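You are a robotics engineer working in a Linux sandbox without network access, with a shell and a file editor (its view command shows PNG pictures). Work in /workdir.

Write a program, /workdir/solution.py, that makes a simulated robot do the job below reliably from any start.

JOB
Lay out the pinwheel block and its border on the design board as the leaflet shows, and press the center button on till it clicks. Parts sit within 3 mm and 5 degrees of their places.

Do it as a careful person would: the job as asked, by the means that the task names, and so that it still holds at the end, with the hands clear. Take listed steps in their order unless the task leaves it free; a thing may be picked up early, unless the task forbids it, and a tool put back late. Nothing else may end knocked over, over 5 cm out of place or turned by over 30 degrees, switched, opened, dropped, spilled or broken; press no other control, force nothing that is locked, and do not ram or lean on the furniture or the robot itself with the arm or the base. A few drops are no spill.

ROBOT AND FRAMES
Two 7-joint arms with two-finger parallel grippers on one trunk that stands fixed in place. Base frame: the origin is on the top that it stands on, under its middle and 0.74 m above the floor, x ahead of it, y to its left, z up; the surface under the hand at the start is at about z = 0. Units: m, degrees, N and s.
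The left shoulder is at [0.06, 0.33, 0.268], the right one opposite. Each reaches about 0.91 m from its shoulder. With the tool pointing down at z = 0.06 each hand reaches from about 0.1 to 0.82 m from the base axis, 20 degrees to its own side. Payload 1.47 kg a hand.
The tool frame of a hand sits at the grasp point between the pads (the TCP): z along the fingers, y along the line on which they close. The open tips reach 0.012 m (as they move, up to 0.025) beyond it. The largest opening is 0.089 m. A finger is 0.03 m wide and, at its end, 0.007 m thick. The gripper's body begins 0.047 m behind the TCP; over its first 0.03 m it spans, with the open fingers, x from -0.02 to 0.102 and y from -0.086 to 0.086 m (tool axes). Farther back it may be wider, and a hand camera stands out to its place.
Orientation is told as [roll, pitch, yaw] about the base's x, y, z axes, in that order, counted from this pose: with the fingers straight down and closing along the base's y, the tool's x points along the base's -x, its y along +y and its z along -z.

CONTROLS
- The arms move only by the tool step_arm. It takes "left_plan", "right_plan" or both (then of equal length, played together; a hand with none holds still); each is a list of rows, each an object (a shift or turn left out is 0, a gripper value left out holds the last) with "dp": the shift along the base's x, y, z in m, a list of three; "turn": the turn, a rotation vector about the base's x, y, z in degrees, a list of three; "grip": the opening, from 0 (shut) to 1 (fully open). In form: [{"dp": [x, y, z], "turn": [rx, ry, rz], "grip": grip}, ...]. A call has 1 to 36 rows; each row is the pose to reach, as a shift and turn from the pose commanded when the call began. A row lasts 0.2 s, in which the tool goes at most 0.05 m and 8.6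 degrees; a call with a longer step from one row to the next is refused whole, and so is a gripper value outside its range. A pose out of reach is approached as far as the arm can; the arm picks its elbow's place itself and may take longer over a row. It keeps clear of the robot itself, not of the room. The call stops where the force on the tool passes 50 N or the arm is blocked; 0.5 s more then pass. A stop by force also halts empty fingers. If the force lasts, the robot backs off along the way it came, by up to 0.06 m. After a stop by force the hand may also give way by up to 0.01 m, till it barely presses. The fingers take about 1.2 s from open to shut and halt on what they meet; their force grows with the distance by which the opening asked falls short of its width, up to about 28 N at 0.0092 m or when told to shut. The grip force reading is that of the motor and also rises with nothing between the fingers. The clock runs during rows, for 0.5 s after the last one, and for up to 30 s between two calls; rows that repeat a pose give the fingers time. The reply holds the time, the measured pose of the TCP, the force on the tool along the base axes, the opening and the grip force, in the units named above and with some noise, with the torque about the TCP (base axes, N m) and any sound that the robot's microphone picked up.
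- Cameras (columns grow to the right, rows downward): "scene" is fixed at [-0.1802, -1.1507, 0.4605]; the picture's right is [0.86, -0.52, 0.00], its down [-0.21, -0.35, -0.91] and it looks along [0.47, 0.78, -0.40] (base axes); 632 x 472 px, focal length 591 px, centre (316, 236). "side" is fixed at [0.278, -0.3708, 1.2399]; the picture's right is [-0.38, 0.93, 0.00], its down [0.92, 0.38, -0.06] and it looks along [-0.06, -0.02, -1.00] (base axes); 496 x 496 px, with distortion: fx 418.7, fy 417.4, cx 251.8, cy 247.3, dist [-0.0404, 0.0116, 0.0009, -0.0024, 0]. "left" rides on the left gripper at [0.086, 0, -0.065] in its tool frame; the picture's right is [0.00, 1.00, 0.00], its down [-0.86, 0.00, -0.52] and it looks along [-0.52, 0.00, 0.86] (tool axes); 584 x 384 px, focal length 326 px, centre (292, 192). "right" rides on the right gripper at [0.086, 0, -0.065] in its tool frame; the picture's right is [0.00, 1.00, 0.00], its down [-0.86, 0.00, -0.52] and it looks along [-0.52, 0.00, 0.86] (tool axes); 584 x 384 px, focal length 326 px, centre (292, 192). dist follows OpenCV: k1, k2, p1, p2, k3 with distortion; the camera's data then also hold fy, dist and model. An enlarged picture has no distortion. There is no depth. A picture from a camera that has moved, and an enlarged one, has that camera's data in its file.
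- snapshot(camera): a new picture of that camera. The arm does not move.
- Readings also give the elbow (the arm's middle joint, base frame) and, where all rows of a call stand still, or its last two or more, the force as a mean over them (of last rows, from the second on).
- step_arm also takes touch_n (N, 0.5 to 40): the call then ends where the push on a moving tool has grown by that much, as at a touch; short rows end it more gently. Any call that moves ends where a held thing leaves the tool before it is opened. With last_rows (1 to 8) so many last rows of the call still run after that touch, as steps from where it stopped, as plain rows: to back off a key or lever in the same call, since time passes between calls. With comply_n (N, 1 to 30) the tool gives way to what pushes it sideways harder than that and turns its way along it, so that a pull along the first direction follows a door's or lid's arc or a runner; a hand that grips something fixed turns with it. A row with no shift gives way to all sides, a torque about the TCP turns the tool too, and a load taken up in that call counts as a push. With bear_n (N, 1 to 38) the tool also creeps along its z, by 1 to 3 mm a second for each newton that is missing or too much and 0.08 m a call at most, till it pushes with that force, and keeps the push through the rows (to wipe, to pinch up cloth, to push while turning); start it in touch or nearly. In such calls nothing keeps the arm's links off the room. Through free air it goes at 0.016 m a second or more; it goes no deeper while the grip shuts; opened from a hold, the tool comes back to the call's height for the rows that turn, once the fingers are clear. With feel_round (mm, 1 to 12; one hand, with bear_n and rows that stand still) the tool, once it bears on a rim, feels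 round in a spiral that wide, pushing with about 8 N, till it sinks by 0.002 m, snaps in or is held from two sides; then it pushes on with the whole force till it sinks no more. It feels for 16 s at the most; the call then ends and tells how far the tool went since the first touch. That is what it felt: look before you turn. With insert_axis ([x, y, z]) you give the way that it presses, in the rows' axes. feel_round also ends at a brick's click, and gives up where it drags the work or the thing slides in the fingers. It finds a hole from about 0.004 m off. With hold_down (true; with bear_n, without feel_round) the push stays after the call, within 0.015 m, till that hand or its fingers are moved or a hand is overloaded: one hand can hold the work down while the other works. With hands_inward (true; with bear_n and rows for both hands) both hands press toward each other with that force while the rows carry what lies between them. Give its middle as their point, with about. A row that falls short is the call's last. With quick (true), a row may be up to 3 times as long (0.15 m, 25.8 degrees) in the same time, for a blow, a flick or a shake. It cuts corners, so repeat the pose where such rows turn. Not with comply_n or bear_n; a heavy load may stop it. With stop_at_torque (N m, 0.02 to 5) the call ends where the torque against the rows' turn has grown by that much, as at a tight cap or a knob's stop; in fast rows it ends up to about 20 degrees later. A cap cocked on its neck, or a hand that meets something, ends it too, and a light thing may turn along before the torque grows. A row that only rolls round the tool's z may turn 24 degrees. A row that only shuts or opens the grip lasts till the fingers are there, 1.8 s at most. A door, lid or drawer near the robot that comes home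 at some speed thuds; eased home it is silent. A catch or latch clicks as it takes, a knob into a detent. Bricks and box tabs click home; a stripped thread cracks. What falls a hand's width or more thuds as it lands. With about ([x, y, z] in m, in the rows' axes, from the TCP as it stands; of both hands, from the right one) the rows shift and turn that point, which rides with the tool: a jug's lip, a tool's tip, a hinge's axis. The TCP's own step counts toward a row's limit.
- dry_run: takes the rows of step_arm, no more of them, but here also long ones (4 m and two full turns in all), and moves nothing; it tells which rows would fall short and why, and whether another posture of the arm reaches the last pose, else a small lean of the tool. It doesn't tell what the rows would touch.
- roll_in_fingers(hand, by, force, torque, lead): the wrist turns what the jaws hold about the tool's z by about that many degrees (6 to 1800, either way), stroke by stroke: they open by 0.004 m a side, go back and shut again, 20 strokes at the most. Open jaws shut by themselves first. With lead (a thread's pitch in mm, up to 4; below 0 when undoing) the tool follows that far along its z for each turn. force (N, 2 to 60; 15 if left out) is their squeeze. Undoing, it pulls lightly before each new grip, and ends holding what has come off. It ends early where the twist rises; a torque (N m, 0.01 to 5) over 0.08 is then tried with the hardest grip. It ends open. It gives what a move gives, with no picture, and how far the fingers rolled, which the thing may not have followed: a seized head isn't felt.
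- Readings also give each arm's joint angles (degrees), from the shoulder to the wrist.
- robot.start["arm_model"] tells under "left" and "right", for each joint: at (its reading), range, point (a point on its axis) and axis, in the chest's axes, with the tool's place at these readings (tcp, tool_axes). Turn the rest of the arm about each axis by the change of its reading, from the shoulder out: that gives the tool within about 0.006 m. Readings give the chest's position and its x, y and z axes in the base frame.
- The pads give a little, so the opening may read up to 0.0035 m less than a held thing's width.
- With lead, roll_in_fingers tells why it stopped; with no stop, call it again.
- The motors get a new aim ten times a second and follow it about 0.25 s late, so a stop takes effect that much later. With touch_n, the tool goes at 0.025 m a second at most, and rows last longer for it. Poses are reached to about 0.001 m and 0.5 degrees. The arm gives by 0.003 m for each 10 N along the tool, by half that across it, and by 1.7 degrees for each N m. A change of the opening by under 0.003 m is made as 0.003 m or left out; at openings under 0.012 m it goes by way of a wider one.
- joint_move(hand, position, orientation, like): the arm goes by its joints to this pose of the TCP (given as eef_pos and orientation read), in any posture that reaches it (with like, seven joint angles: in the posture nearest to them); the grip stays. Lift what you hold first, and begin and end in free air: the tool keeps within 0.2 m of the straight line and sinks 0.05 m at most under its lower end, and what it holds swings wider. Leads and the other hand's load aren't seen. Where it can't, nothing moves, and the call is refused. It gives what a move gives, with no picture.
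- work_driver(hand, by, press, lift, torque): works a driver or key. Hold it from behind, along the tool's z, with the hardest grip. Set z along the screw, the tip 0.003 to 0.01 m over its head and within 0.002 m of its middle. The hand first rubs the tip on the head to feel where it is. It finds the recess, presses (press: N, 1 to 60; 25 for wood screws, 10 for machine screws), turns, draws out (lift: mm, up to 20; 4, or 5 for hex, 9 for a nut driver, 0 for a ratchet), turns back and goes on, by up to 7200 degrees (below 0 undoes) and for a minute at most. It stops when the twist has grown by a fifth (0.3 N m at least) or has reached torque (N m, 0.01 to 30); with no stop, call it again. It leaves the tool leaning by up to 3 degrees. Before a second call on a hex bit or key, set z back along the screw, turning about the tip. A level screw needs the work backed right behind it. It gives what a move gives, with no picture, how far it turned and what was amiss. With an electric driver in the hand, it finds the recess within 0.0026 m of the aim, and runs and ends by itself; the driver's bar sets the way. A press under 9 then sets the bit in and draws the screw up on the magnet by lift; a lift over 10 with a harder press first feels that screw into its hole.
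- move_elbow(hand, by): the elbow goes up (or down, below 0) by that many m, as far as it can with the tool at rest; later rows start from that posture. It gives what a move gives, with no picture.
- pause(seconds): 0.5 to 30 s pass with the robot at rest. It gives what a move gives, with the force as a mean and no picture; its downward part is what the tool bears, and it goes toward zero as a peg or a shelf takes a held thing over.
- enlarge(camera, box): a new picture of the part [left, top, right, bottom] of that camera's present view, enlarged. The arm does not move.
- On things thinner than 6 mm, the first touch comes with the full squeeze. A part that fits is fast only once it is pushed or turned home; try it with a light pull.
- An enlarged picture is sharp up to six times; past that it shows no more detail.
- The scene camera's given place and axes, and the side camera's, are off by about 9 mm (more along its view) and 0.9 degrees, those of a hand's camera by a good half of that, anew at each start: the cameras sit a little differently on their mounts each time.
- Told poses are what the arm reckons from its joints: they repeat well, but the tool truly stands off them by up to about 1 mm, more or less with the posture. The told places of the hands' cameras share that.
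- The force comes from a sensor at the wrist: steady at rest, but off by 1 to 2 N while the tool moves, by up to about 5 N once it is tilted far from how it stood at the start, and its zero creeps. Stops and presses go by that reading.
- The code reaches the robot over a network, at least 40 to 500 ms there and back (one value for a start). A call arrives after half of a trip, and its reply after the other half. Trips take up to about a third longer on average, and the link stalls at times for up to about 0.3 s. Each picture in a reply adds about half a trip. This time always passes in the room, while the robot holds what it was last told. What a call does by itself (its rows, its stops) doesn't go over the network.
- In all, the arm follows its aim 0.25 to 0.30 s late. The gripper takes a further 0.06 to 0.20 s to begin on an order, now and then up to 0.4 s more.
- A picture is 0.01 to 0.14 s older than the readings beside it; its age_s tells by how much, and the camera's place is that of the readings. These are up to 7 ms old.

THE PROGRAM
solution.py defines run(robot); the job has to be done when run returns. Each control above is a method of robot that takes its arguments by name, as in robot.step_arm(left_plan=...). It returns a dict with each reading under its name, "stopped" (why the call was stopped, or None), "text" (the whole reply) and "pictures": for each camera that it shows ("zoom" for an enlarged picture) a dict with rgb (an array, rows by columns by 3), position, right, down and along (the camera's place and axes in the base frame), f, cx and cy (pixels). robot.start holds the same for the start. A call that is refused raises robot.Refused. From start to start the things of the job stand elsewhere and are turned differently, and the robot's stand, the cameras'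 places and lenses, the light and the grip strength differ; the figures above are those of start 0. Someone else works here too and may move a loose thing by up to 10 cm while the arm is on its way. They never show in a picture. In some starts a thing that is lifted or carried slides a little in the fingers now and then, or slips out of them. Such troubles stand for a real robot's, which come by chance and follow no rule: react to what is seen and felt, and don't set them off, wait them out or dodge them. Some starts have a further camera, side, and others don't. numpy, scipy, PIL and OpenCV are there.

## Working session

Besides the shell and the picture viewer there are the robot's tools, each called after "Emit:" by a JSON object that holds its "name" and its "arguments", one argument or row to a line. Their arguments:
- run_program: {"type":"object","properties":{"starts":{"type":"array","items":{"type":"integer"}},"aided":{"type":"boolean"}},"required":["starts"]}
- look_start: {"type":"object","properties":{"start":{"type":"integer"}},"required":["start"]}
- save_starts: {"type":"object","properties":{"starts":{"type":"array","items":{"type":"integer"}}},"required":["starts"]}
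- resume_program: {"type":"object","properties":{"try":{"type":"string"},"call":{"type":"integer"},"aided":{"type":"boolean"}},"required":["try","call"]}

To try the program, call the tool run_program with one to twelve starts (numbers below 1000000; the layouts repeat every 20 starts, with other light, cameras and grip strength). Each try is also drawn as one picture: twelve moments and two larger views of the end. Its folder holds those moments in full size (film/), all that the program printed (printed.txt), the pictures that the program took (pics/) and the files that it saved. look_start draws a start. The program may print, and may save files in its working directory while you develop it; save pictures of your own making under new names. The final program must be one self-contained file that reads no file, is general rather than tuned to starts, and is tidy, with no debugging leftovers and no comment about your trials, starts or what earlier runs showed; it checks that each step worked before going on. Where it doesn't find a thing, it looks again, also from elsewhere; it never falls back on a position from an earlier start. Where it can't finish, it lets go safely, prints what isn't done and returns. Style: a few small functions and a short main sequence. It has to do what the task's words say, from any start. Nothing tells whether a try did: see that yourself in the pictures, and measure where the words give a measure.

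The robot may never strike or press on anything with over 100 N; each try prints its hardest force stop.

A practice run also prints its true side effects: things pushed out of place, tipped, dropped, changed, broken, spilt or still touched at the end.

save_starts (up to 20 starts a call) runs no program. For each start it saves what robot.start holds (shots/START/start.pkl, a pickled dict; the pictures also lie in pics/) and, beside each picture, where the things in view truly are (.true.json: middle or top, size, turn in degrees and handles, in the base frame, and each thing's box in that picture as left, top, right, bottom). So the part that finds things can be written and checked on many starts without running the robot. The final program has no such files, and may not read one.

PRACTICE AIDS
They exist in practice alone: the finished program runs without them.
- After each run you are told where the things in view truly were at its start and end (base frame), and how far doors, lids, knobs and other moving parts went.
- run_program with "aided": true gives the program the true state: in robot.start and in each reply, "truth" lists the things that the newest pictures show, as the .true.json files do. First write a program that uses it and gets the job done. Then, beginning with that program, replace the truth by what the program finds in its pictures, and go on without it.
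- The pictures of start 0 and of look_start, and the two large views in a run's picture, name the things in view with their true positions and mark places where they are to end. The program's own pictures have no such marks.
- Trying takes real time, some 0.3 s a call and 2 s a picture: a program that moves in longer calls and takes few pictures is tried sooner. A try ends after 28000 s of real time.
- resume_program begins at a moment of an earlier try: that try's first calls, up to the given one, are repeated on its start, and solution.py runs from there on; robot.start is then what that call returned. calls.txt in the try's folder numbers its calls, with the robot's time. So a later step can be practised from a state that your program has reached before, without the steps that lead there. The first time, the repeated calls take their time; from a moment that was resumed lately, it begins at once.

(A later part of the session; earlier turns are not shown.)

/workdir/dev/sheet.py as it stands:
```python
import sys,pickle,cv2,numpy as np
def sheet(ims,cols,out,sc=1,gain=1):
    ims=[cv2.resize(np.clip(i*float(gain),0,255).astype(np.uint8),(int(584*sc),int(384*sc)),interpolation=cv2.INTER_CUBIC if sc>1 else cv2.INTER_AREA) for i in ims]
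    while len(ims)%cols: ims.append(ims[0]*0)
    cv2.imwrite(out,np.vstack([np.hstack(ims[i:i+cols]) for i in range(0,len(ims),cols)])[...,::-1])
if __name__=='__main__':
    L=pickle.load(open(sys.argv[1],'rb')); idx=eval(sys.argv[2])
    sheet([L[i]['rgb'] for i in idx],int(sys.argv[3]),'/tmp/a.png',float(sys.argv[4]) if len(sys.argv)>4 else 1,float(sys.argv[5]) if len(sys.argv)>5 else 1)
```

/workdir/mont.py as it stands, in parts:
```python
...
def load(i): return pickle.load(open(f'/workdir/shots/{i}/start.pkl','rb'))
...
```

```bash
cd /workdir && grep -v -e "^chest" -e "joints allow" runs/027_start39/dev.txt | sed -n 1,125p | cut -c1-200
```

```text
 -1   swing left None [-0.45 0.12 -0.20 -0.64 -2.4 1.7] [-75 -19 -3 110 -1 89 -139] 5.9
 -1   swing right None [-0.27 -0.10 0.30 0.00 0.00 0.00] [-34 -19 -1 109 0 89 -35] 8.8
 -1   J right [0.37 -36.3 0.38 216 -0.00] [-34 -19 -1 111 0 87 -35] [0.02 -0.30 0.56]
  0   J right [0.33 -15.7 0.38 285 -0.20] [-16 -27 0 118 0 89 -105] [-0.02 -0.30 0.55]
  1   J right [0.41 38.0 0.38 232 -0.00] [-4 -16 35 105 9 88 -60] [0.02 -0.30 0.56]
  2   J right [0.35 36.9 0.38 143 0.10] [-27 -38 42 113 24 95 10] [-0.06 -0.23 0.52]
  3   J right [0.45 47.8 0.38 302 -0.10] [10 -6 34 97 3 87 -125] [0.06 -0.30 0.56]
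  4   swing right None [0.65 0.58 0.20 -2.6 -2.4 2.4] [-76 -19 -3 110 -1 89 -121] 34.3
  4   swing left None [-0.37 -0.10 -0.10 1.7 3.5 -0.00] [-34 -19 -1 110 0 89 -35] 37.1
  4   J left [0.37 36.2 0.38 144 0.20] [-34 -19 -1 111 0 87 -36] [0.02 0.30 0.56]
  5   J left [0.33 15.7 0.38 74.1 0.10] [-6 -27 -6 117 -2 89 -102] [-0.03 0.33 0.55]
  6   J left [0.41 -38.1 0.38 128 0.20] [5 -15 27 105 7 87 -58] [0.03 0.31 0.56]
  7   J left [0.35 -36.7 0.38 217 0.20] [-10 -30 33 114 16 91 19] [-0.05 0.28 0.54]
  8   J left [0.45 -47.7 0.38 57.6 0.20] [24 -5 22 97 2 87 -124] [0.07 0.30 0.56]
  9   J left [0.37 -48.3 0.12 108 -0.20] [21 -10 27 146 6 43 -76] [0.05 0.31 0.57]
 10   J left [0.40 -36.6 0.12 232 -0.20] [7 -3 29 139 2 43 49] [0.09 0.30 0.56]
 11   J left [0.32 -36.5 0.12 307 -0.00] [0 -24 37 155 20 45 111] [-0.02 0.30 0.55]
 12   J left [0.32 -36.3 0.39 306 -0.00] [-1 -33 25 117 13 93 111] [-0.06 0.30 0.54]
 12   swing left None [-1.7 0.32 -0.50 -3.1 -1.6 3.1] [-80 -19 0 110 0 89 126] 79.1
 12   swing right None [0.28 1.1 0.30 -1.9 1.6 -0.15] [54 -19 0 109 0 89 -130] 82.4
 12   J right [0.43 63.6 0.12 311 -0.20] [57 0 6 135 0 43 -131] [0.09 -0.28 0.56]
 13   J right [0.50 57.3 0.12 183 -0.00] [50 12 7 120 -1 47 -1] [0.13 -0.24 0.54]
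 14   J right [0.46 48.9 0.12 86.1 -0.00] [41 7 7 126 -1 45 95] [0.12 -0.27 0.55]
 15 survey [317 70.5] 7.3 [0.50 0.17] 17 [0.88 0.88 0.89] 0
 15 red triangle 1 left 1.0 [0.43 0.34 -0.00] [0.37 1.3 268 -0.00] [0.31 -43.3 306 -0.00] 97.3
 15   J right [0.45 48.9 0.39 86.1 -0.00] [39 -4 9 95 0 89 93] [0.08 -0.31 0.56]
 15   swing right None [0.65 0.58 0.50 0.00 0.00 2.9] [-77 -19 -1 110 0 89 94] 114
 15   swing left None [-0.01 -0.85 0.30 3.5 -0.06 0.31] [-2 -19 1 110 0 89 87] 116
 15   J left [0.37 1.5 0.12 268 -0.20] [-3 -8 1 146 0 42 86] [0.07 0.33 0.57]
 16  look [2.8 -0.51] 0.98
 17  held [0.39 -0.33] -0.22 0.94 [0.37 0.14 -35.8] 14.4 None
 17   J left [0.31 -43.1 0.08 306 -0.30] [19 -16 25 160 12 35 116] [0.02 0.32 0.56]
 18  sight [-3.4 -1.3] 0.60 0.73 -6.5 0.97 None
 18 TROUBLE the red triangle slid in the fingers
 18   STOP stopped in row 10 (left hand): the held thing left the tool; the commanded pose is now the measured one
 18 TROUBLE the part slipped out of the fingers
 18   J left [0.35 14.7 0.12 315 -0.10] [-17 -12 2 149 1 42 134] [0.05 0.32 0.57]
 19   J left [0.40 12.3 0.12 183 -0.00] [2 -4 -14 140 -1 43 3] [0.09 0.34 0.56]
 20   J left [0.37 8.2 0.12 81.8 0.20] [20 -10 -28 146 -7 43 -92] [0.06 0.36 0.56]
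 21   fallen [422 360 0.00] 0.92 0.96 0.93 [424 360 0.28] 0.62
 21   fallen [350 309 0.00] 0.90 0.96 0.98 [350 311 0.26] 1.4
 21 red triangle 2 left 0.29 [0.42 0.36 -0.00] [0.37 4.7 99.5 0.00] [0.36 -54.2 196 -0.00] 150
 21   J left [0.37 4.7 0.12 99.4 -0.10] [19 -10 -24 147 -6 42 -75] [0.06 0.35 0.56]
 22  look [-0.11 0.02] 1.0
 23  held [0.08 0.65] -0.03 1.0 [0.65 -0.38 -36.7] 14.4 None
 23   J left [0.36 -54.3 0.08 196 0.10] [43 -5 11 150 2 34 14] [0.07 0.31 0.57]
 24  sight [-2.2 2.2] 0.29 0.81 -4.0 1.0 None
 24 TROUBLE the red triangle slid in the fingers
 24   short [-34.1 55.0 -0.70 0.00 0.00 84.1] _elbow: [0.048, -0.2821, 0.562]
 24 TROUBLE the arm fell short of its aim
 24   short [-24.6 62.5 -0.80 0.63 -2.4 -6.7] elbow: [0.048, -0.2821, 0.562]
 24 TROUBLE the arm fell short of its aim
 24   short [-23.8 62.2 0.10 -0.49 -1.7 -39.8] _elbow: [0.048, -0.2821, 0.562]
 24 TROUBLE the arm fell short of its aim
 24   short [-24.5 63.9 -0.10 -2.2 1.1 124] elbow: [0.048, -0.2821, 0.562]
 24 TROUBLE the arm fell short of its aim
 24   short [-23.8 63.8 0.40 2.7 -4.5 38.7] elbow: [0.048, -0.2821, 0.562]
 24 TROUBLE the arm fell short of its aim
 24   short [-23.2 63.5 -0.30 4.3 -2.4 56.2] _elbow: [0.048, -0.2821, 0.562]
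 24 TROUBLE the arm fell short of its aim
 24   short [-23.5 63.8 -0.10 0.61 -2.4 -20.6] elbow: [0.048, -0.2821, 0.562]
 24 TROUBLE the arm fell short of its aim
 24   short [-23.0 63.4 0.10 1.2 -1.2 -6.7] _elbow: [0.048, -0.2821, 0.562]
 24 TROUBLE the arm fell short of its aim
 24   short [-17.4 65.7 -0.50 -3.7 -1.3 -220] _elbow: [0.048, -0.2821, 0.562]
 24 TROUBLE the arm fell short of its aim
 24   short [-21.8 63.7 -0.30 0.36 1.7 107] _elbow: [0.048, -0.2821, 0.562]
 24 TROUBLE the arm fell short of its aim
 24   short [-29.7 58.9 0.50 2.0 -3.3 -69.5] elbow: [0.048, -0.2821, 0.562]
 24 TROUBLE the arm fell short of its aim
 24   short [-26.6 61.4 -0.40 0.77 -3.4 -73.0] elbow: [0.048, -0.2821, 0.562]
 24 TROUBLE the arm fell short of its aim
 24   short [-24.0 62.4 0.10 -3.5 0.02 -4.9] elbow: [0.048, -0.2821, 0.562]
 24 TROUBLE the arm fell short of its aim
 24   short [-22.1 62.5 0.10 -0.56 -2.4 70.1] _elbow: [0.048, -0.2821, 0.562]
 24 TROUBLE the arm fell short of its aim
 24   STOP stopped in row 6 (left hand): the held thing left the tool; the commanded pose is now the measured one
 24 TROUBLE the part slipped out of the fingers
 24   J left [0.45 -54.9 0.39 108 0.10] [19 -5 33 95 3 89 -74] [0.07 0.30 0.56]
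 24   swing left None [-0.65 0.22 -0.50 1.7 0.26 -0.26] [-76 -19 -2 110 0 89 -70] 282
 24   swing right None [0.16 0.54 -0.30 -5.2 -1.7 1.7] [21 -19 1 110 0 89 23] 285
 24   J right [0.38 23.8 0.12 186 -0.20] [24 -7 -1 144 0 43 -6] [0.07 -0.33 0.56]
 25   J right [0.39 25.2 0.12 49.7 -0.00] [4 -5 20 142 2 42 128] [0.08 -0.31 0.56]
 26   J right [0.38 27.6 0.12 287 -0.10] [42 -7 -14 144 -3 43 -104] [0.08 -0.33 0.56]
 27   fallen [414 -181 3.0] 0.90 0.96 0.97 [415 -178 4.0] 14.5
 27 red triangle 0 right 8.1 [0.42 -0.18 0.00] [0.38 22.7 289 -0.47] 303
 27   J right [0.39 23.0 0.12 288 -0.10] [40 -6 -17 143 -2 43 -105] [0.08 -0.33 0.57]
 27   J right [0.42 -0.63 0.08 286 -0.30] [28 5 -29 138 3 36 -108] [0.13 -0.32 0.56]
 27   STOP stopped in row 14 (right hand): the force on the tool changed by as much as was asked; the commanded pose now lies on the row's line, as far along as the tool got
 27  aside [0.48 -0.34] 0.67
 27 red triangle 0 right 0.53 [0.48 -0.34 0.00] [0.42 -0.81 271 -0.00] [0.53 54.8 162 -0.00] 325
 27   J right [0.42 -0.79 0.12 271 -0.10] [33 0 -34 136 0 43 -90] [0.11 -0.33 0.56]
 28  look [0.56 0.14] 1.0
 29  held [0.61 -0.01] -0.20 0.99 [0.04 0.67 -37.0] 14.8 None
 29   J right [0.53 54.8 0.08 163 0.20] [72 23 -18 113 10 44 10] [0.12 -0.18 0.52]
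 30  sight [0.07 0.08] 0.01 1.0 -0.15 1.0 None
 30   board [0.62 -1.0] -0.07 0.87
 30   STOP stopped in row 5 (right hand): the force on the tool changed by as much as was asked; the commanded pose now lies on the row's line, as far along as the tool got
 30  sink [0.23 -0.78 -0.15] 0.30
 31   board [-0.09 0.02] 0.06 0.93
 31  sits red triangle 0 0.90 0.88
 31 red triangle 3 left 1.1 [0.35 0.31 -0.00] [0.29 -3.6 215 0.00] [0.42 -46.7 264 -0.00] 348
 31   J right [0.45 54.9 0.39 163 0.20] [71 -4 -15 95 -1 89 18] [0.08 -0.31 0.56]
 31   swing right None [-0.85 0.48 0.20 1.5 -1.9 -0.24] [-77 -19 -2 110 0 89 17] 355
 31   swing left None [-0.26 -0.12 -0.20 -0.89 1.5 -6.1] [3 -19 0 110 0 89 34] 358
 31   J left [0.29 -3.6 0.12 215 0.20] [2 -25 1 161 0 44 34] [-0.02 0.33 0.56]
 32  look [-1.0 0.73] 0.91
 33  held [-0.24 0.56] 0.14 1.0 [0.67 -0.67 -36.6] 14.8 None
 33   J left [0.42 -46.8 0.08 264 -0.00] [16 6 29 137 -5 37 87] [0.13 0.28 0.55]
 34  sight [0.11 -0.18] -0.02 0.98 -0.94 0.98 None
 34   board [-1.5 2.2] -0.04 0.76
 34   STOP stopped in row 5 (left hand): the force on the tool changed by as much as was asked; the commanded pose now lies on the row's line, as far along as the tool got
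 34  sink [0.17 0.05 0.11] 0.60
 35   board [0.06 -0.18] 0.02 0.89
 35  sits red triangle 3 0.69 0.82
 35 red triangle 2 left 11.3 [0.19 0.28 -0.00] [0.15 -18.5 192 -21.0] [0.37 -54.5 167 -21.0] 380
 35   J left [0.15 -18.3 0.12 192 -21.1] [15 -40 0 168 2 73 6] [-0.09 0.37 0.53]
 36  look [-3.3 2.2] 1.0
 37  held [-0.31 0.78] 0.19 0.92 [-5.3 -0.93 -39.8] 14.4 None
 37   J left [0.37 -54.7 0.08 167 -21.1] [37 10 19 129 -8 62 -5] [0.13 0.25 0.55]
 38  sight [-5.2 -3.7] 0.02 0.79 -2.2 0.92 None
 38 TROUBLE the red triangle slid in the fingers
 38   J left [0.24 -10.6 0.08 85.2 -21.1] [22 -28 2 170 -28 45 -58] [-0.03 0.36 0.55]
 38   STOP stopped in row 11 (left hand): the force on the tool changed by as much as was asked; the commanded pose now lies on the row's line, as far along as the tool got
 38  aside [0.30 0.29] 10.5
```

```bash
cd /workdir && for s in 32 34 38; do echo == $s; grep -n -e TROUBLE -e survey -e END -e aside -e STOP runs/027_start$s/dev.txt | cut -c1-200; done; cat dev/pics.py; ls runs/027_start39
```

```text
== 32
24: 15 survey [332 33.9] -1.8 [0.54 0.12] 17 [0.93 0.95 0.97] 0
35: 18   STOP stopped in row 5 (left hand): the force on the tool changed by as much as was asked; the commanded pose now lies on the row's line, as far along as the tool got
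42: 20 TROUBLE the fingers missed the red triangle
54: 26   STOP stopped in row 5 (left hand): the force on the tool changed by as much as was asked; the commanded pose now lies on the row's line, as far along as the tool got
65: 30   STOP stopped in row 5 (left hand): the force on the tool changed by as much as was asked; the commanded pose now lies on the row's line, as far along as the tool got
76: 34   STOP stopped in row 4 (left hand): the force on the tool changed by as much as was asked; the commanded pose now lies on the row's line, as far along as the tool got
78: 34   STOP stopped in row 2 (left hand): the force on the tool changed by as much as was asked; the commanded pose now lies on the row's line, as far along as the tool got
80: 34   STOP stopped in row 2 (left hand): the force on the tool changed by as much as was asked; the commanded pose now lies on the row's line, as far along as the tool got
84: 35   STOP stopped in row 5 (left hand): the force on the tool changed by as much as was asked; the commanded pose now lies on the row's line, as far along as the tool got
86: 35   STOP stopped in row 3 (left hand): the force on the tool changed by as much as was asked; the commanded pose now lies on the row's line, as far along as the tool got
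97: 39   STOP stopped in row 5 (left hand): the force on the tool changed by as much as was asked; the commanded pose now lies on the row's line, as far along as the tool got
106: 41 TROUBLE the black triangle is no longer where it was
120: 47   STOP stopped in row 5 (right hand): the force on the tool changed by as much as was asked; the commanded pose now lies on the row's line, as far along as the tool got
131: 51   STOP stopped in row 4 (right hand): the force on the tool changed by as much as was asked; the commanded pose now lies on the row's line, as far along as the tool got
133: 51   STOP stopped in row 2 (right hand): the force on the tool changed by as much as was asked; the commanded pose now lies on the row's line, as far along as the tool got
137: 52   STOP stopped in row 4 (right hand): the force on the tool changed by as much as was asked; the commanded pose now lies on the row's line, as far along as the tool got
139: 52   STOP stopped in row 3 (right hand): the force on the tool changed by as much as was asked; the commanded pose now lies on the row's line, as far along as the tool got
150: 56   STOP stopped in row 5 (right hand): the force on the tool changed by as much as was asked; the commanded pose now lies on the row's line, as far along as the tool got
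161: 60   STOP stopped in row 5 (right hand): the force on the tool changed by as much as was asked; the commanded pose now lies on the row's line, as far along as the tool got
163: 60   STOP stopped in row 2 (right hand): the force on the tool changed by as much as was asked; the commanded pose now lies on the row's line, as far along as the tool got
174: 64   STOP stopped in row 5 (right hand): the force on the tool changed by as much as was asked; the commanded pose now lies on the row's line, as far along as the tool got
188: 68   STOP stopped in row 4 (left hand): the force on the tool changed by as much as was asked; the commanded pose now lies on the row's line, as far along as the tool got
190: 68   STOP stopped in row 2 (left hand): the force on the tool changed by as much as was asked; the commanded pose now lies on the row's line, as far along as the tool got
192: 68   STOP stopped in row 2 (left hand): the force on the tool changed by as much as was asked; the commanded pose now lies on the row's line, as far along as the tool got
196: 69   STOP stopped in row 4 (left hand): the force on the tool changed by as much as was asked; the commanded pose now lies on the row's line, as far along as the tool got
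198: 69   STOP stopped in row 2 (left hand): the force on the tool changed by as much as was asked; the commanded pose now lies on the row's line, as far along as the tool got
202: 70   STOP stopped in row 4 (left hand): the force on the tool changed by as much as was asked; the commanded pose now lies on the row's line, as far along as the tool got
204: 70   STOP stopped in row 2 (left hand): the force on the tool changed by as much as was asked; the commanded pose now lies on the row's line, as far along as the tool got
206: 70   STOP stopped in row 3 (left hand): the force on the tool changed by as much as was asked; the commanded pose now lies on the row's line, as far along as the tool got
217: 74   STOP stopped in row 5 (left hand): the force on the tool changed by as much as was asked; the commanded pose now lies on the row's line, as far along as the tool got
228: 78   STOP stopped in row 5 (left hand): the force on the tool changed by as much as was asked; the commanded pose now lies on the row's line, as far along as the tool got
242: 82   STOP stopped in row 5 (right hand): the force on the tool changed by as much as was asked; the commanded pose now lies on the row's line, as far along as the tool got
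253: 86   STOP stopped in row 5 (right hand): the force on the tool changed by as much as was asked; the commanded pose now lies on the row's line, as far along as the tool got
275: 99 survey [332 33.1] -1.8 [0.54 0.12] 2 [0.97 1.00] 15
283:102   STOP stopped in row 5 (left hand): the force on the tool changed by as much as was asked; the commanded pose now lies on the row's line, as far along as the tool got
319:109   STOP stopped in row 5 (right hand): the force on the tool changed by as much as was asked; the commanded pose now lies on the row's line, as far along as the tool got
349:113 END Done: all parts sit in their places and the button clicked. 840
== 34
24: 15 survey [344 12.2] 5.4 [0.54 0.09] 17 [0.84 0.94 0.96] 0
35: 18   STOP stopped in row 5 (left hand): the force on the tool changed by as much as was asked; the commanded pose now lies on the row's line, as far along as the tool got
46: 22   STOP stopped in row 5 (left hand): the force on the tool changed by as much as was asked; the commanded pose now lies on the row's line, as far along as the tool got
57: 26   STOP stopped in row 4 (left hand): the force on the tool changed by as much as was asked; the commanded pose now lies on the row's line, as far along as the tool got
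59: 26   STOP stopped in row 3 (left hand): the force on the tool changed by as much as was asked; the commanded pose now lies on the row's line, as far along as the tool got
70: 30   STOP stopped in row 5 (left hand): the force on the tool changed by as much as was asked; the commanded pose now lies on the row's line, as far along as the tool got
81: 33 TROUBLE the black triangle is not in the fingers as meant
94: 39   STOP stopped in row 4 (right hand): the force on the tool changed by as much as was asked; the commanded pose now lies on the row's line, as far along as the tool got
96: 39   STOP stopped in row 2 (right hand): the force on the tool changed by as much as was asked; the commanded pose now lies on the row's line, as far along as the tool got
98: 39   STOP stopped in row 2 (right hand): the force on the tool changed by as much as was asked; the commanded pose now lies on the row's line, as far along as the tool got
102: 40   STOP stopped in row 4 (right hand): the force on the tool changed by as much as was asked; the commanded pose now lies on the row's line, as far along as the tool got
104: 40   STOP stopped in row 2 (right hand): the force on the tool changed by as much as was asked; the commanded pose now lies on the row's line, as far along as the tool got
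108: 41   STOP stopped in row 3 (right hand): the force on the tool changed by as much as was asked; the commanded pose now lies on the row's line, as far along as the tool got
110: 41   STOP stopped in row 2 (right hand): the force on the tool changed by as much as was asked; the commanded pose now lies on the row's line, as far along as the tool got
114: 42   STOP stopped in row 3 (right hand): the force on the tool changed by as much as was asked; the commanded pose now lies on the row's line, as far along as the tool got
116: 42   STOP stopped in row 2 (right hand): the force on the tool changed by as much as was asked; the commanded pose now lies on the row's line, as far along as the tool got
118: 42   STOP stopped in row 2 (right hand): the force on the tool changed by as much as was asked; the commanded pose now lies on the row's line, as far along as the tool got
120: 42   STOP stopped in row 2 (right hand): the force on the tool changed by as much as was asked; the commanded pose now lies on the row's line, as far along as the tool got
124: 43   STOP stopped in row 5 (right hand): the force on the tool changed by as much as was asked; the commanded pose now lies on the row's line, as far along as the tool got
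135: 47   STOP stopped in row 4 (right hand): the force on the tool changed by as much as was asked; the commanded pose now lies on the row's line, as far along as the tool got
137: 47   STOP stopped in row 3 (right hand): the force on the tool changed by as much as was asked; the commanded pose now lies on the row's line, as far along as the tool got
148: 51   STOP stopped in row 4 (right hand): the force on the tool changed by as much as was asked; the commanded pose now lies on the row's line, as far along as the tool got
150: 51   STOP stopped in row 3 (right hand): the force on the tool changed by as much as was asked; the commanded pose now lies on the row's line, as far along as the tool got
160: 55 TROUBLE the black triangle slid in the fingers
162: 55   STOP stopped in row 14 (right hand): the force on the tool changed by as much as was asked; the commanded pose now lies on the row's line, as far along as the tool got
163: 55  aside [0.39 -0.20] -0.28
171: 58   STOP stopped in row 4 (right hand): the force on the tool changed by as much as was asked; the commanded pose now lies on the row's line, as far along as the tool got
173: 58   STOP stopped in row 3 (right hand): the force on the tool changed by as much as was asked; the commanded pose now lies on the row's line, as far along as the tool got
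187: 62   STOP stopped in row 5 (left hand): the force on the tool changed by as much as was asked; the commanded pose now lies on the row's line, as far along as the tool got
198: 66   STOP stopped in row 5 (left hand): the force on the tool changed by as much as was asked; the commanded pose now lies on the row's line, as far along as the tool got
212: 70   STOP stopped in row 5 (right hand): the force on the tool changed by as much as was asked; the commanded pose now lies on the row's line, as far along as the tool got
219: 72 TROUBLE the fingers missed the orange strip
231: 78   STOP stopped in row 5 (right hand): the force on the tool changed by as much as was asked; the commanded pose now lies on the row's line, as far along as the tool got
242: 82   STOP stopped in row 4 (right hand): the force on the tool changed by as much as was asked; the commanded pose now lies on the row's line, as far along as the tool got
244: 82   STOP stopped in row 3 (right hand): the force on the tool changed by as much as was asked; the commanded pose now lies on the row's line, as far along as the tool got
255: 86   STOP stopped in row 4 (right hand): the force on the tool changed by as much as was asked; the commanded pose now lies on the row's line, as far along as the tool got
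257: 86   STOP stopped in row 2 (right hand): the force on the tool changed by as much as was asked; the commanded pose now lies on the row's line, as far along as the tool got
261: 87   STOP stopped in row 5 (right hand): the force on the tool changed by as much as was asked; the commanded pose now lies on the row's line, as far along as the tool got
275: 91   STOP stopped in row 4 (left hand): the force on the tool changed by as much as was asked; the commanded pose now lies on the row's line, as far along as the tool got
277: 91   STOP stopped in row 2 (left hand): the force on the tool changed by as much as was asked; the commanded pose now lies on the row's line, as far along as the tool got
281: 92   STOP stopped in row 4 (left hand): the force on the tool changed by as much as was asked; the commanded pose now lies on the row's line, as far along as the tool got
283: 92   STOP stopped in row 2 (left hand): the force on the tool changed by as much as was asked; the commanded pose now lies on the row's line, as far along as the tool got
287: 93   STOP stopped in row 4 (left hand): the force on the tool changed by as much as was asked; the commanded pose now lies on the row's line, as far along as the tool got
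289: 93   STOP stopped in row 2 (left hand): the force on the tool changed by as much as was asked; the commanded pose now lies on the row's line, as far along as the tool got
293: 94   STOP stopped in row 5 (left hand): the force on the tool changed by as much as was asked; the commanded pose now lies on the row's line, as far along as the tool got
295: 94   STOP stopped in row 2 (left hand): the force on the tool changed by as much as was asked; the commanded pose now lies on the row's line, as far along as the tool got
299: 95   STOP stopped in row 4 (left hand): the force on the tool changed by as much as was asked; the commanded pose now lies on the row's line, as far along as the tool got
301: 95   STOP stopped in row 3 (left hand): the force on the tool changed by as much as was asked; the commanded pose now lies on the row's line, as far along as the tool got
312: 99   STOP stopped in row 4 (left hand): the force on the tool changed by as much as was asked; the commanded pose now lies on the row's line, as far along as the tool got
314: 99   STOP stopped in row 2 (left hand): the force on the tool changed by as much as was asked; the commanded pose now lies on the row's line, as far along as the tool got
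318:100   STOP stopped in row 4 (left hand): the force on the tool changed by as much as was asked; the commanded pose now lies on the row's line, as far along as the tool got
320:100   STOP stopped in row 3 (left hand): the force on the tool changed by as much as was asked; the commanded pose now lies on the row's line, as far along as the tool got
356:107   STOP stopped in row 2 (right hand): the held thing left the tool; the commanded pose is now the measured one
357:107 TROUBLE the part slipped out of the fingers
376:110   STOP stopped in row 14 (right hand): the force on the tool changed by as much as was asked; the commanded pose now lies on the row's line, as far along as the tool got
377:110  aside [0.36 -0.17] -1.2
385:113   STOP stopped in row 5 (right hand): the force on the tool changed by as much as was asked; the commanded pose now lies on the row's line, as far along as the tool got
415:117 END Done: all parts sit in their places and the button clicked. 899
== 38
24: 15 survey [379 3.9] -1.9 [0.54 0.09] 17 [0.81 0.86 0.92] 0
35: 18   STOP stopped in row 5 (left hand): the force on the tool changed by as much as was asked; the commanded pose now lies on the row's line, as far along as the tool got
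46: 22   STOP stopped in row 5 (left hand): the force on the tool changed by as much as was asked; the commanded pose now lies on the row's line, as far along as the tool got
57: 26   STOP stopped in row 5 (left hand): the force on the tool changed by as much as was asked; the commanded pose now lies on the row's line, as far along as the tool got
68: 30   STOP stopped in row 5 (left hand): the force on the tool changed by as much as was asked; the commanded pose now lies on the row's line, as far along as the tool got
79: 34   STOP stopped in row 5 (left hand): the force on the tool changed by as much as was asked; the commanded pose now lies on the row's line, as far along as the tool got
93: 38   STOP stopped in row 5 (right hand): the force on the tool changed by as much as was asked; the commanded pose now lies on the row's line, as far along as the tool got
104: 42   STOP stopped in row 4 (right hand): the force on the tool changed by as much as was asked; the commanded pose now lies on the row's line, as far along as the tool got
106: 42   STOP stopped in row 2 (right hand): the force on the tool changed by as much as was asked; the commanded pose now lies on the row's line, as far along as the tool got
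110: 43   STOP stopped in row 4 (right hand): the force on the tool changed by as much as was asked; the commanded pose now lies on the row's line, as far along as the tool got
112: 43   STOP stopped in row 2 (right hand): the force on the tool changed by as much as was asked; the commanded pose now lies on the row's line, as far along as the tool got
116: 44   STOP stopped in row 4 (right hand): the force on the tool changed by as much as was asked; the commanded pose now lies on the row's line, as far along as the tool got
118: 44   STOP stopped in row 2 (right hand): the force on the tool changed by as much as was asked; the commanded pose now lies on the row's line, as far along as the tool got
122: 45   STOP stopped in row 5 (right hand): the force on the tool changed by as much as was asked; the commanded pose now lies on the row's line, as far along as the tool got
133: 49   STOP stopped in row 5 (right hand): the force on the tool changed by as much as was asked; the commanded pose now lies on the row's line, as far along as the tool got
144: 53   STOP stopped in row 5 (right hand): the force on the tool changed by as much as was asked; the commanded pose now lies on the row's line, as far along as the tool got
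158: 57   STOP stopped in row 5 (left hand): the force on the tool changed by as much as was asked; the commanded pose now lies on the row's line, as far along as the tool got
169: 61   STOP stopped in row 4 (left hand): the force on the tool changed by as much as was asked; the commanded pose now lies on the row's line, as far along as the tool got
171: 61   STOP stopped in row 2 (left hand): the force on the tool changed by as much as was asked; the commanded pose now lies on the row's line, as far along as the tool got
173: 61   STOP stopped in row 3 (left hand): the force on the tool changed by as much as was asked; the commanded pose now lies on the row's line, as far along as the tool got
175: 61   STOP stopped in row 3 (left hand): the force on the tool changed by as much as was asked; the commanded pose now lies on the row's line, as far along as the tool got
189: 65   STOP stopped in row 5 (right hand): the force on the tool changed by as much as was asked; the commanded pose now lies on the row's line, as far along as the tool got
203: 69   STOP stopped in row 5 (left hand): the force on the tool changed by as much as was asked; the commanded pose now lies on the row's line, as far along as the tool got
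214: 72   STOP stopped in row 3 (right hand): the held thing left the tool; the commanded pose is now the measured one
215: 72 TROUBLE the part slipped out of the fingers
243: 90 survey [378 3.6] -1.9 [0.54 0.09] 4 [0.88 0.96 0.96] 13
251: 93   STOP stopped in row 5 (left hand): the force on the tool changed by as much as was asked; the commanded pose now lies on the row's line, as far along as the tool got
265: 97   STOP stopped in row 5 (right hand): the force on the tool changed by as much as was asked; the commanded pose now lies on the row's line, as far along as the tool got
276:101   STOP stopped in row 4 (right hand): the force on the tool changed by as much as was asked; the commanded pose now lies on the row's line, as far along as the tool got
278:101   STOP stopped in row 2 (right hand): the force on the tool changed by as much as was asked; the commanded pose now lies on the row's line, as far along as the tool got
282:102   STOP stopped in row 3 (right hand): the force on the tool changed by as much as was asked; the commanded pose now lies on the row's line, as far along as the tool got
284:102   STOP stopped in row 3 (right hand): the force on the tool changed by as much as was asked; the commanded pose now lies on the row's line, as far along as the tool got
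286:102   STOP stopped in row 2 (right hand): the force on the tool changed by as much as was asked; the commanded pose now lies on the row's line, as far along as the tool got
290:103   STOP stopped in row 3 (right hand): the force on the tool changed by as much as was asked; the commanded pose now lies on the row's line, as far along as the tool got
292:103   STOP stopped in row 3 (right hand): the force on the tool changed by as much as was asked; the commanded pose now lies on the row's line, as far along as the tool got
294:103   STOP stopped in row 2 (right hand): the force on the tool changed by as much as was asked; the commanded pose now lies on the row's line, as far along as the tool got
298:104   STOP stopped in row 3 (right hand): the force on the tool changed by as much as was asked; the commanded pose now lies on the row's line, as far along as the tool got
300:104   STOP stopped in row 2 (right hand): the force on the tool changed by as much as was asked; the commanded pose now lies on the row's line, as far along as the tool got
304:105   STOP stopped in row 4 (right hand): the force on the tool changed by as much as was asked; the commanded pose now lies on the row's line, as far along as the tool got
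306:105   STOP stopped in row 2 (right hand): the force on the tool changed by as much as was asked; the commanded pose now lies on the row's line, as far along as the tool got
310:106   STOP stopped in row 5 (right hand): the force on the tool changed by as much as was asked; the commanded pose now lies on the row's line, as far along as the tool got
312:106   STOP stopped in row 2 (right hand): the force on the tool changed by as much as was asked; the commanded pose now lies on the row's line, as far along as the tool got
350:115   STOP stopped in row 5 (right hand): the force on the tool changed by as much as was asked; the commanded pose now lies on the row's line, as far along as the tool got
390:123 END Done: all parts sit in their places and the button clicked. 956
import sys,glob,cv2,numpy as np
sys.path.insert(0,'dev')
from sheet import sheet
d=sys.argv[1]; F=sorted((f for f in glob.glob(d+'/pics/*.png') if not f.split('/')[-1].startswith('000')),key=lambda f:int(f.split('/')[-1].split('_')[0]))
idx=eval(sys.argv[2]); ims=[]
for i in idx:
    f=F[i]; im=cv2.imread(f)[...,::-1].copy(); im=np.clip(im*(float(sys.argv[5]) if len(sys.argv)>5 else 1.2),0,255).astype(np.uint8); cv2.putText(im,'%d %s'%(i%len(F),f.split('/')[-1][:-4]),(5,375),0,0.7,(0,255,255),2); ims.append(im)
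sheet(ims,int(sys.argv[3]),'/tmp/a.png',float(sys.argv[4]) if len(sys.argv)>4 else 1)
calls.txt
dev.txt
film
film.png
open.txt
pics
printed.txt
solution.py
truth.txt
```

```bash
cd /workdir && f(){ grep -v -e "^chest" -e "joints allow" -e "changed by as much" $1 | cut -c1-170; }; f runs/027_start39/dev.txt | sed -n 112,140p; echo ....32; f runs/027_start32/dev.txt | grep -E "^ (19|20|21|22|23|24) "; echo ...34;  f runs/027_start34/dev.txt | grep -E "^ (31|32|33|34|35|36|71|72|73|74|75|76) "
```

```text
 35  sits red triangle 3 0.69 0.82
 35 red triangle 2 left 11.3 [0.19 0.28 -0.00] [0.15 -18.5 192 -21.0] [0.37 -54.5 167 -21.0] 380
 35   J left [0.15 -18.3 0.12 192 -21.1] [15 -40 0 168 2 73 6] [-0.09 0.37 0.53]
 36  look [-3.3 2.2] 1.0
 37  held [-0.31 0.78] 0.19 0.92 [-5.3 -0.93 -39.8] 14.4 None
 37   J left [0.37 -54.7 0.08 167 -21.1] [37 10 19 129 -8 62 -5] [0.13 0.25 0.55]
 38  sight [-5.2 -3.7] 0.02 0.79 -2.2 0.92 None
 38 TROUBLE the red triangle slid in the fingers
 38   J left [0.24 -10.6 0.08 85.2 -21.1] [22 -28 2 170 -28 45 -58] [-0.03 0.36 0.55]
 38  aside [0.30 0.29] 10.5
 38 red triangle 1 left 0.25 [0.30 0.29 0.00] [0.24 -8.5 83.5 -0.00] [0.31 -43.2 65.5 0.00] 404
 38   J left [0.24 -8.7 0.12 83.8 -0.10] [24 -40 -18 169 -15 50 -84] [-0.07 0.41 0.52]
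 39  look [-1.3 0.05] 0.82
 40  held [-1.2 2.2] -0.89 0.77 [3.1 1.7 -39.3] 15.1 None
 40   J left [0.31 -43.8 0.08 66.8 -0.10] [56 -16 -13 160 -6 35 -108] [0.05 0.36 0.56]
 41  sight [0.02 0.06] 0.11 0.88 2.7 0.93 None
 41   board [0.97 0.54] 0.02 0.88
 41  sink [0.56 1.1 0.36] -0.10
 42   board [-0.03 -0.16] 0.02 0.88
 42  sits red triangle 1 0.75 0.93
 42 red triangle 2 left 3.6 [0.25 0.34 -0.00] [0.20 5.5 52.7 15.0] [0.35 -54.6 212 15.0] 424
 42   J left [0.19 5.5 0.12 52.7 15.1] [18 -49 -38 168 -18 65 -119] [-0.12 0.42 0.49]
 43  look [-0.59 0.12] 1.0
 44  held [0.38 0.41] -0.08 1.0 [4.8 0.16 -39.0] 14.8 None
 44   J left [0.35 -54.5 0.08 212 14.8] [25 -14 34 162 -1 18 38] [0.02 0.32 0.56]
 45  sight [-0.07 -0.28] 0.02 0.93 -1.0 0.98 None
 45   board [-0.34 0.37] -0.03 0.96
 45  sink [-0.04 -0.15 2.5] 0.30
 45  sink [-0.14 -0.15 2.4] 0.60
....32
 19   board [0.23 -0.09] -0.04 0.95
 19  sits red triangle 1 0.56 0.91
 19 red triangle 0 left 0.35 [0.46 0.25 -0.00] [0.41 -11.8 263 0.00] [0.42 -40.1 233 -0.00] 153
 19   J left [0.40 -12.0 0.12 263 -0.10] [10 -2 1 139 0 42 83] [0.10 0.32 0.56]
 20  look [-0.42 -0.58] 1.0
 20 TROUBLE the fingers missed the red triangle
 20   J left [0.43 -11.2 0.12 191 0.20] [15 1 -4 134 0 43 11] [0.12 0.32 0.56]
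 21   J left [0.39 -14.7 0.12 59.5 0.20] [18 -5 -3 142 0 42 -120] [0.09 0.32 0.56]
 22   J left [0.39 -9.2 0.12 309 0.30] [2 -5 7 142 0 43 128] [0.08 0.32 0.56]
 23   fallen [475 298 0.00] 0.99 0.98 0.99 [476 297 0.07] 0.37
 23 red triangle 0 left 0.29 [0.48 0.30 -0.00] [0.42 -4.5 318 0.00] [0.42 -40.1 293 -0.00] 188
 23   J left [0.42 -4.5 0.12 317 0.20] [0 0 5 137 0 43 137] [0.11 0.33 0.56]
 24  look [-0.16 0.27] 1.0
...34
 31   board [0.10 -0.03] 0.04 0.93
 31  sits red triangle 0 0.75 0.87
 31 black triangle 3 right 1.2 [0.48 -0.20 -0.00] [0.44 17.1 151 -0.00] [0.47 43.8 142 -0.00] 226
 31   J left [0.44 -41.3 0.39 242 0.20] [17 -7 21 97 2 89 59] [0.06 0.31 0.57]
 31   swing left None [1.1 -0.08 -0.10 5.2 -1.9 -2.5] [-79 -19 0 110 0 89 61] 232
 31   swing right None [-0.16 0.75 -0.20 -1.4 2.1 -0.34] [16 -19 0 109 0 89 28] 235
 31   J right [0.44 17.0 0.12 151 0.10] [15 4 1 132 0 43 28] [0.13 -0.31 0.56]
 32  look [2.6 -3.9] 0.79
 33  held [0.75 -1.2] -6.5 0.44 [-0.19 0.41 -36.8] 14.8 None
 33 TROUBLE the black triangle is not in the fingers as meant
 33   J right [0.46 19.2 0.12 221 -0.30] [12 6 7 127 -1 45 -39] [0.14 -0.30 0.55]
 34   J right [0.44 14.0 0.12 76.0 -0.00] [16 2 -2 133 0 44 103] [0.12 -0.31 0.56]
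 35   J right [0.43 19.5 0.12 310 0.30] [39 1 -20 135 0 44 -131] [0.11 -0.31 0.56]
 36   fallen [483 -206 3.0] 0.94 0.91 1.0 [482 -205 -0.27] 0.62
 36   fallen [369 -221 3.0] 0.91 0.87 0.98 [369 -222 0.08] 1.6
 36 black triangle 2 right 0.30 [0.48 -0.20 -0.00] [0.44 16.5 317 -0.00] [0.39 47.8 213 0.00] 270
 36   J right [0.44 16.5 0.12 317 0.30] [37 4 -21 132 2 44 -138] [0.13 -0.30 0.56]
 71   board [-0.16 0.14] 0.03 0.79
 71  sits orange strip 3 0.25 0.71
 71 orange strip 2 right 1.5 [0.25 -0.41 -0.00] [0.21 -23.0 43.4 8.0] [0.38 61.6 48.9 8.0] 542
 71   J right [0.21 -23.0 0.12 43.4 7.8] [-20 -42 1 170 -4 58 143] [-0.09 -0.27 0.52]
 72  look [-0.50 -0.09] 0.94
 72 TROUBLE the fingers missed the orange strip
 72   J right [0.23 -22.8 0.12 188 -0.40] [3 -47 -30 170 -26 56 12] [-0.12 -0.37 0.50]
 73   J right [0.22 -10.4 0.12 251 -12.1] [26 -45 -29 168 -33 65 -36] [-0.09 -0.43 0.51]
 74   J right [0.21 -25.1 0.12 325 0.10] [20 -68 -50 170 -47 74 -106] [-0.17 -0.46 0.41]
 75   fallen [299 -334 3.0] 1.0 0.97 1.0 [299 -335 0.60] 0.08
 75 orange strip 2 right 0.38 [0.30 -0.33 0.00] [0.24 -1.1 277 0.00] [0.38 61.3 304 0.00] 570
 75   J right [0.24 -1.1 0.12 278 -0.30] [36 -50 -42 168 -36 59 -69] [-0.08 -0.48 0.49]
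 76  look [-0.28 -0.52] 1.00
```

```bash
cd /workdir && f(){ grep -v -e "^chest" -e "joints allow" -e "changed by as much" $1 | cut -c1-170; }; echo ...34;  f runs/027_start34/dev.txt | grep -E "^ (88|89|9[0-6]) "; echo ...38; f runs/027_start38/dev.txt | grep -E "^( 98| 99|10[0-7]) "
```

```text
...34
 88   board [-0.10 0.12] 0.06 0.86
 88  sits black square 3 1.00 0.74
 88 black square 1 left 1.1 [0.43 0.41 -0.00] [0.38 11.7 230 -0.00] [0.29 -52.9 269 0.00] 661
 88   J right [0.45 32.3 0.39 273 -0.10] [110 -14 -67 94 -13 91 -81] [0.12 -0.36 0.56]
 88   swing right None [0.35 -0.32 0.40 -3.4 -0.79 3.6] [-76 -19 -2 110 0 89 -92] 669
 88   swing left None [0.02 0.22 0.20 -0.11 -3.9 -3.1] [-12 -19 0 110 0 89 49] 671
 88   J left [0.38 11.7 0.12 230 -0.00] [-12 -6 0 144 0 42 50] [0.08 0.33 0.57]
 89  look [-0.36 -0.72] 1.0
 90  held [0.14 -0.42] 0.04 1.0 [0.23 0.05 -36.8] 14.8 None
 90   J left [0.29 -52.9 0.08 269 -0.20] [24 -23 32 164 20 38 73] [-0.02 0.34 0.55]
 91  sight [0.05 -0.00] 0.10 1.00 -0.27 0.99 None
 91   board [0.63 2.2] -0.15 0.78
 91  sink [0.22 -0.21 3.2] 0.20
 91  sink [0.12 -0.31 2.9] -0.30
 92  sight [0.13 -0.04] 0.17 0.99 -0.82 0.99 None
 92   board [0.14 0.20] 0.01 0.78
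 92  sink [0.30 0.02 2.8] 0.30
 92  sink [0.20 0.02 2.7] -0.10
 93  sight [0.73 -0.17] 3.1 0.99 0.26 0.98 None
 93   board [-0.06 -0.03] 0.03 0.80
 93  sink [0.21 0.29 3.7] 0.10
 93  sink [0.31 0.19 3.6] 0.50
 94  sight [0.77 -0.16] 3.3 1.0 -0.11 0.93 None
 94   board [-0.04 -0.44] -0.08 0.69
 94  sink [-0.15 -0.61 1.8] -0.40
 94  sink [-0.15 -0.71 1.5] -0.30
 95  sight [0.79 -0.21] 3.3 0.98 0.44 0.98 None
 95   board [-0.02 0.15] -0.05 0.72
 95  sink [0.65 -0.05 3.0] 0.00
 95  sink [-0.55 0.05 -1.1] 0.10
 96   board [0.27 0.14] 0.07 0.74
 96  sits black square 1 1.6 0.85
 96 black square 0 left 0.67 [0.52 0.49 -0.00] [0.49 19.3 175 -0.00] [0.43 -28.8 244 -0.00] 733
 96   J left [0.49 19.2 0.12 175 0.10] [-8 11 -10 122 3 45 -7] [0.17 0.36 0.54]
...38
 98   board [-0.19 0.72] 0.33 0.57
 98  sits black square 2 0.00 0.73
 98 black square 3 right 8.7 [0.67 -0.37 -0.00] [0.60 -4.4 46.5 -15.0] [0.47 28.2 45.0 -15.0] 766
 98   J right [0.60 -4.4 0.12 46.4 -14.7] [8 27 -18 102 28 44 111] [0.24 -0.32 0.50]
 99  look [-0.48 1.3] 1.0
100  held [0.55 -0.14] 0.02 0.86 [-3.9 -0.33 -39.3] 14.3 None
100   J right [0.47 28.2 0.08 45.2 -15.2] [29 8 -3 135 25 27 110] [0.15 -0.28 0.55]
101  sight [0.05 -0.20] -0.18 0.90 -0.26 0.86 None
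101   board [-0.64 1.4] -0.10 0.62
101  sink [0.28 -0.11 4.8] -0.40
101  sink [0.38 -0.41 4.5] -0.50
102  sight [-0.30 -0.49] 0.22 0.88 -0.60 0.86 None
102   board [-0.17 0.03] 0.03 0.60
102  sink [-0.33 0.50 8.1] -0.70
102  sink [0.17 0.40 4.4] -0.40
102  sink [0.17 0.60 4.5] 0.00
103  sight [-0.38 -0.54] 0.66 0.87 1.9 0.84 None
103   board [0.29 -0.08] -0.03 0.60
103  sink [0.41 0.81 8.3] -0.70
103  sink [0.11 -0.49 4.0] 0.00
103  sink [0.11 -0.59 3.6] -0.70
104  sight [-0.51 -0.70] 0.64 0.71 -0.99 0.83 None
104   board [-0.08 0.20] -0.01 0.60
104  sink [-0.58 0.14 7.3] -0.30
104  sink [-0.58 0.14 7.0] -0.70
105  sight [-0.34 -0.63] 0.53 0.73 1.00 0.80 None
105   board [0.05 -0.07] -0.05 0.61
105  sink [0.75 0.71 3.8] -0.40
105  sink [0.75 0.51 3.5] -0.70
106  sight [-0.36 -0.62] 0.50 0.76 1.1 0.79 None
106   board [-0.15 0.07] 0.00 0.59
106  sink [0.06 -0.87 1.8] -0.50
106  sink [-0.04 -0.87 0.54] -0.60
107   board [0.08 -0.28] 0.11 0.58
107  sits black square 3 0.25 0.83
107   J right [0.42 39.7 0.16 50.3 -0.10] [37 -5 2 134 0 50 129] [0.08 -0.31 0.56]
```

```bash
cd /workdir && cat dev/lib.py | head -60; cat dev/ed.py; ls shots | head -30; ls shots/0 shots/0/pics; python3 -c "
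import json,glob
d=json.load(open(glob.glob('shots/0/pics/*side.true.json')[0])); print(type(d)); print(str(d)[:900])"
```

```text
import sys,time,pickle,glob,json; sys.path.insert(0,'/workdir/dev')
exec(''.join(open(f).read() for f in sorted(glob.glob('/workdir/src/[a-e]_*.py'))))
def log(*a): pass
from sheet import sheet
np.set_printoptions(suppress=True,precision=2,linewidth=180)
NOM=frame(-0.086,0,0.065); _a=np.radians(31.1); NOM[:3,:3]=np.array([[0,1,0],[np.cos(_a),0,np.sin(_a)],[np.sin(_a),0,-np.cos(_a)]]).T
def views(d,openings=None,ngrey=10,upto=140):
    cams={'left':Camera(),'right':Camera()}; V=[]
    F=sorted((f for f in glob.glob(d+'/pics/*.png') if not f.split('/')[-1].startswith('000')),key=lambda f:int(f.split('/')[-1].split('_')[0]))
    try: openings=[float(l) for l in open(d+'/open.txt')]
    except: openings=[0]*14+[0.02]*200
    for i,f in enumerate(F[:upto]):
        p=json.load(open(f[:-3]+'json')); p['rgb']=cv2.imread(f)[...,::-1].copy(); h='left' if 'left' in f else 'right'
        if i<ngrey: cams[h].note_grey(p['rgb'])
        T=frame(*p['position']); T[:3,:3]=Rotation.from_matrix(np.array([p['right'],p['down'],p['along']]).T).as_matrix()
        V.append(View(p,cams[h],T@inv(NOM),openings[min(i,len(openings)-1)])); V[-1].name=h
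    return cams,V
def draw(v,things,gain=1.2,sc=1):
    im=cv2.resize(np.clip(v.picture['rgb']*gain,0,255).astype(np.uint8),None,fx=sc,fy=sc,interpolation=cv2.INTER_CUBIC)
    for shape,pose,cov in things:
        r=edge_gaps(v,shape,pose,0.001,cov)
        for q,row in zip((v.pixels(r[:,:3])+.5)*sc-.5,r):
            cv2.circle(im,(int(q[0]*16),int(q[1]*16)),16,(0,255,255) if row[7]>0.5 and abs(row[6])<0.0003+0.5*row[8] else (255,0,255),-1,cv2.LINE_AA,4)
    return im
def mounts(cams): return [step_between(np.eye(4),c.mount)*1e3 for c in cams.values()]
def setup(d):
    cams,V=views(d); b=calibrate(V[:10],find_board(V[:10]),1); b=calibrate(V[:16],b,2); return cams,V,b
def inhand(v,kind,z=-0.0357):
    sh=SHAPES[kind]; ins,out=(beside_edges(sh.edges,d,0.007) for d in (-0.003,0.003)); near=np.arange(-0.009,0.0091,0.0015)
    lean=-np.arcsin(v.hand[2,0]); tip=v.hand@frame(z=-FINGER_TIP); c=frame(*tip[:2,3],tip[2,3]-0.011-0.011*abs(np.sin(lean)),yaw_of(v.hand))
    T=c@frame(*grid(near,near,0,np.arange(0,360/sh.symmetry,4)*DEG)); return T[match([v],sh.colour,T,ins,out).argmax()]
def sub(path, a, b, n=1):
    s=open(path).read(); assert a in s, (path,a); open(path,'w').write(s.replace(a,b,n))
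def cut(path, a, b, new):
    s=open(path).read(); i=s.index(a); j=s.index(b,i) if b else len(s); open(path,'w').write(s[:i]+new+s[j:])
A,B,C,D,E=['/workdir/src/'+n for n in('a_geometry.py','b_vision.py','c_motion.py','d_job.py','e_work.py')]
0
1
10
11
12
13
14
15
16
17
18
19
2
3
4
5
6
7
8
9
shots/0:
pics
start.pkl

shots/0/pics:
000_left.json
000_left.png
000_left.true.json
000_right.json
000_right.png
000_right.true.json
000_scene.json
000_scene.png
000_scene.true.json
000_side.json
000_side.png
000_side.true.json
<class 'dict'>
{'time_s': 0.0, 'things': [{'name': 'design board', 'centre': [0.306, -0.274, 0.014], 'size': [0.278, 0.278, 0.027], 'yaw': -87.0, 'tilt': 0, 'foot_top_z': [0.0, 0.027], 'box': [217, 239, 337, 359]}, {'name': 'red triangle patch', 'centre': [0.131, -0.058, 0.012], 'size': [0.07, 0.074, 0.023], 'yaw': -164.0, 'tilt': 0, 'foot_top_z': [0.0, 0.023], 'box': [356, 257, 380, 284]}, {'name': 'red triangle patch', 'centre': [0.274, -0.05, 0.012], 'size': [0.07, 0.074, 0.023], 'yaw': 79.0, 'tilt': 0, 'foot_top_z': [0.0, 0.023], 'box': [336, 313, 368, 334]}, {'name': 'red triangle patch', 'centre': [0.383, -0.065, 0.012], 'size': [0.07, 0.074, 0.023], 'yaw': -73.0, 'tilt': 0, 'foot_top_z': [0.0, 0.023], 'box': [321, 336, 347, 361]}, {'name': 'red triangle patch', 'centre': [0.451, -0.028, 0.012], 'size': [0.07, 0.074, 0.023], 'yaw': 98.0, 'tilt': 0, 'foot_top_z': [0.0, 0.023], 'box': [322, 366, 35
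```

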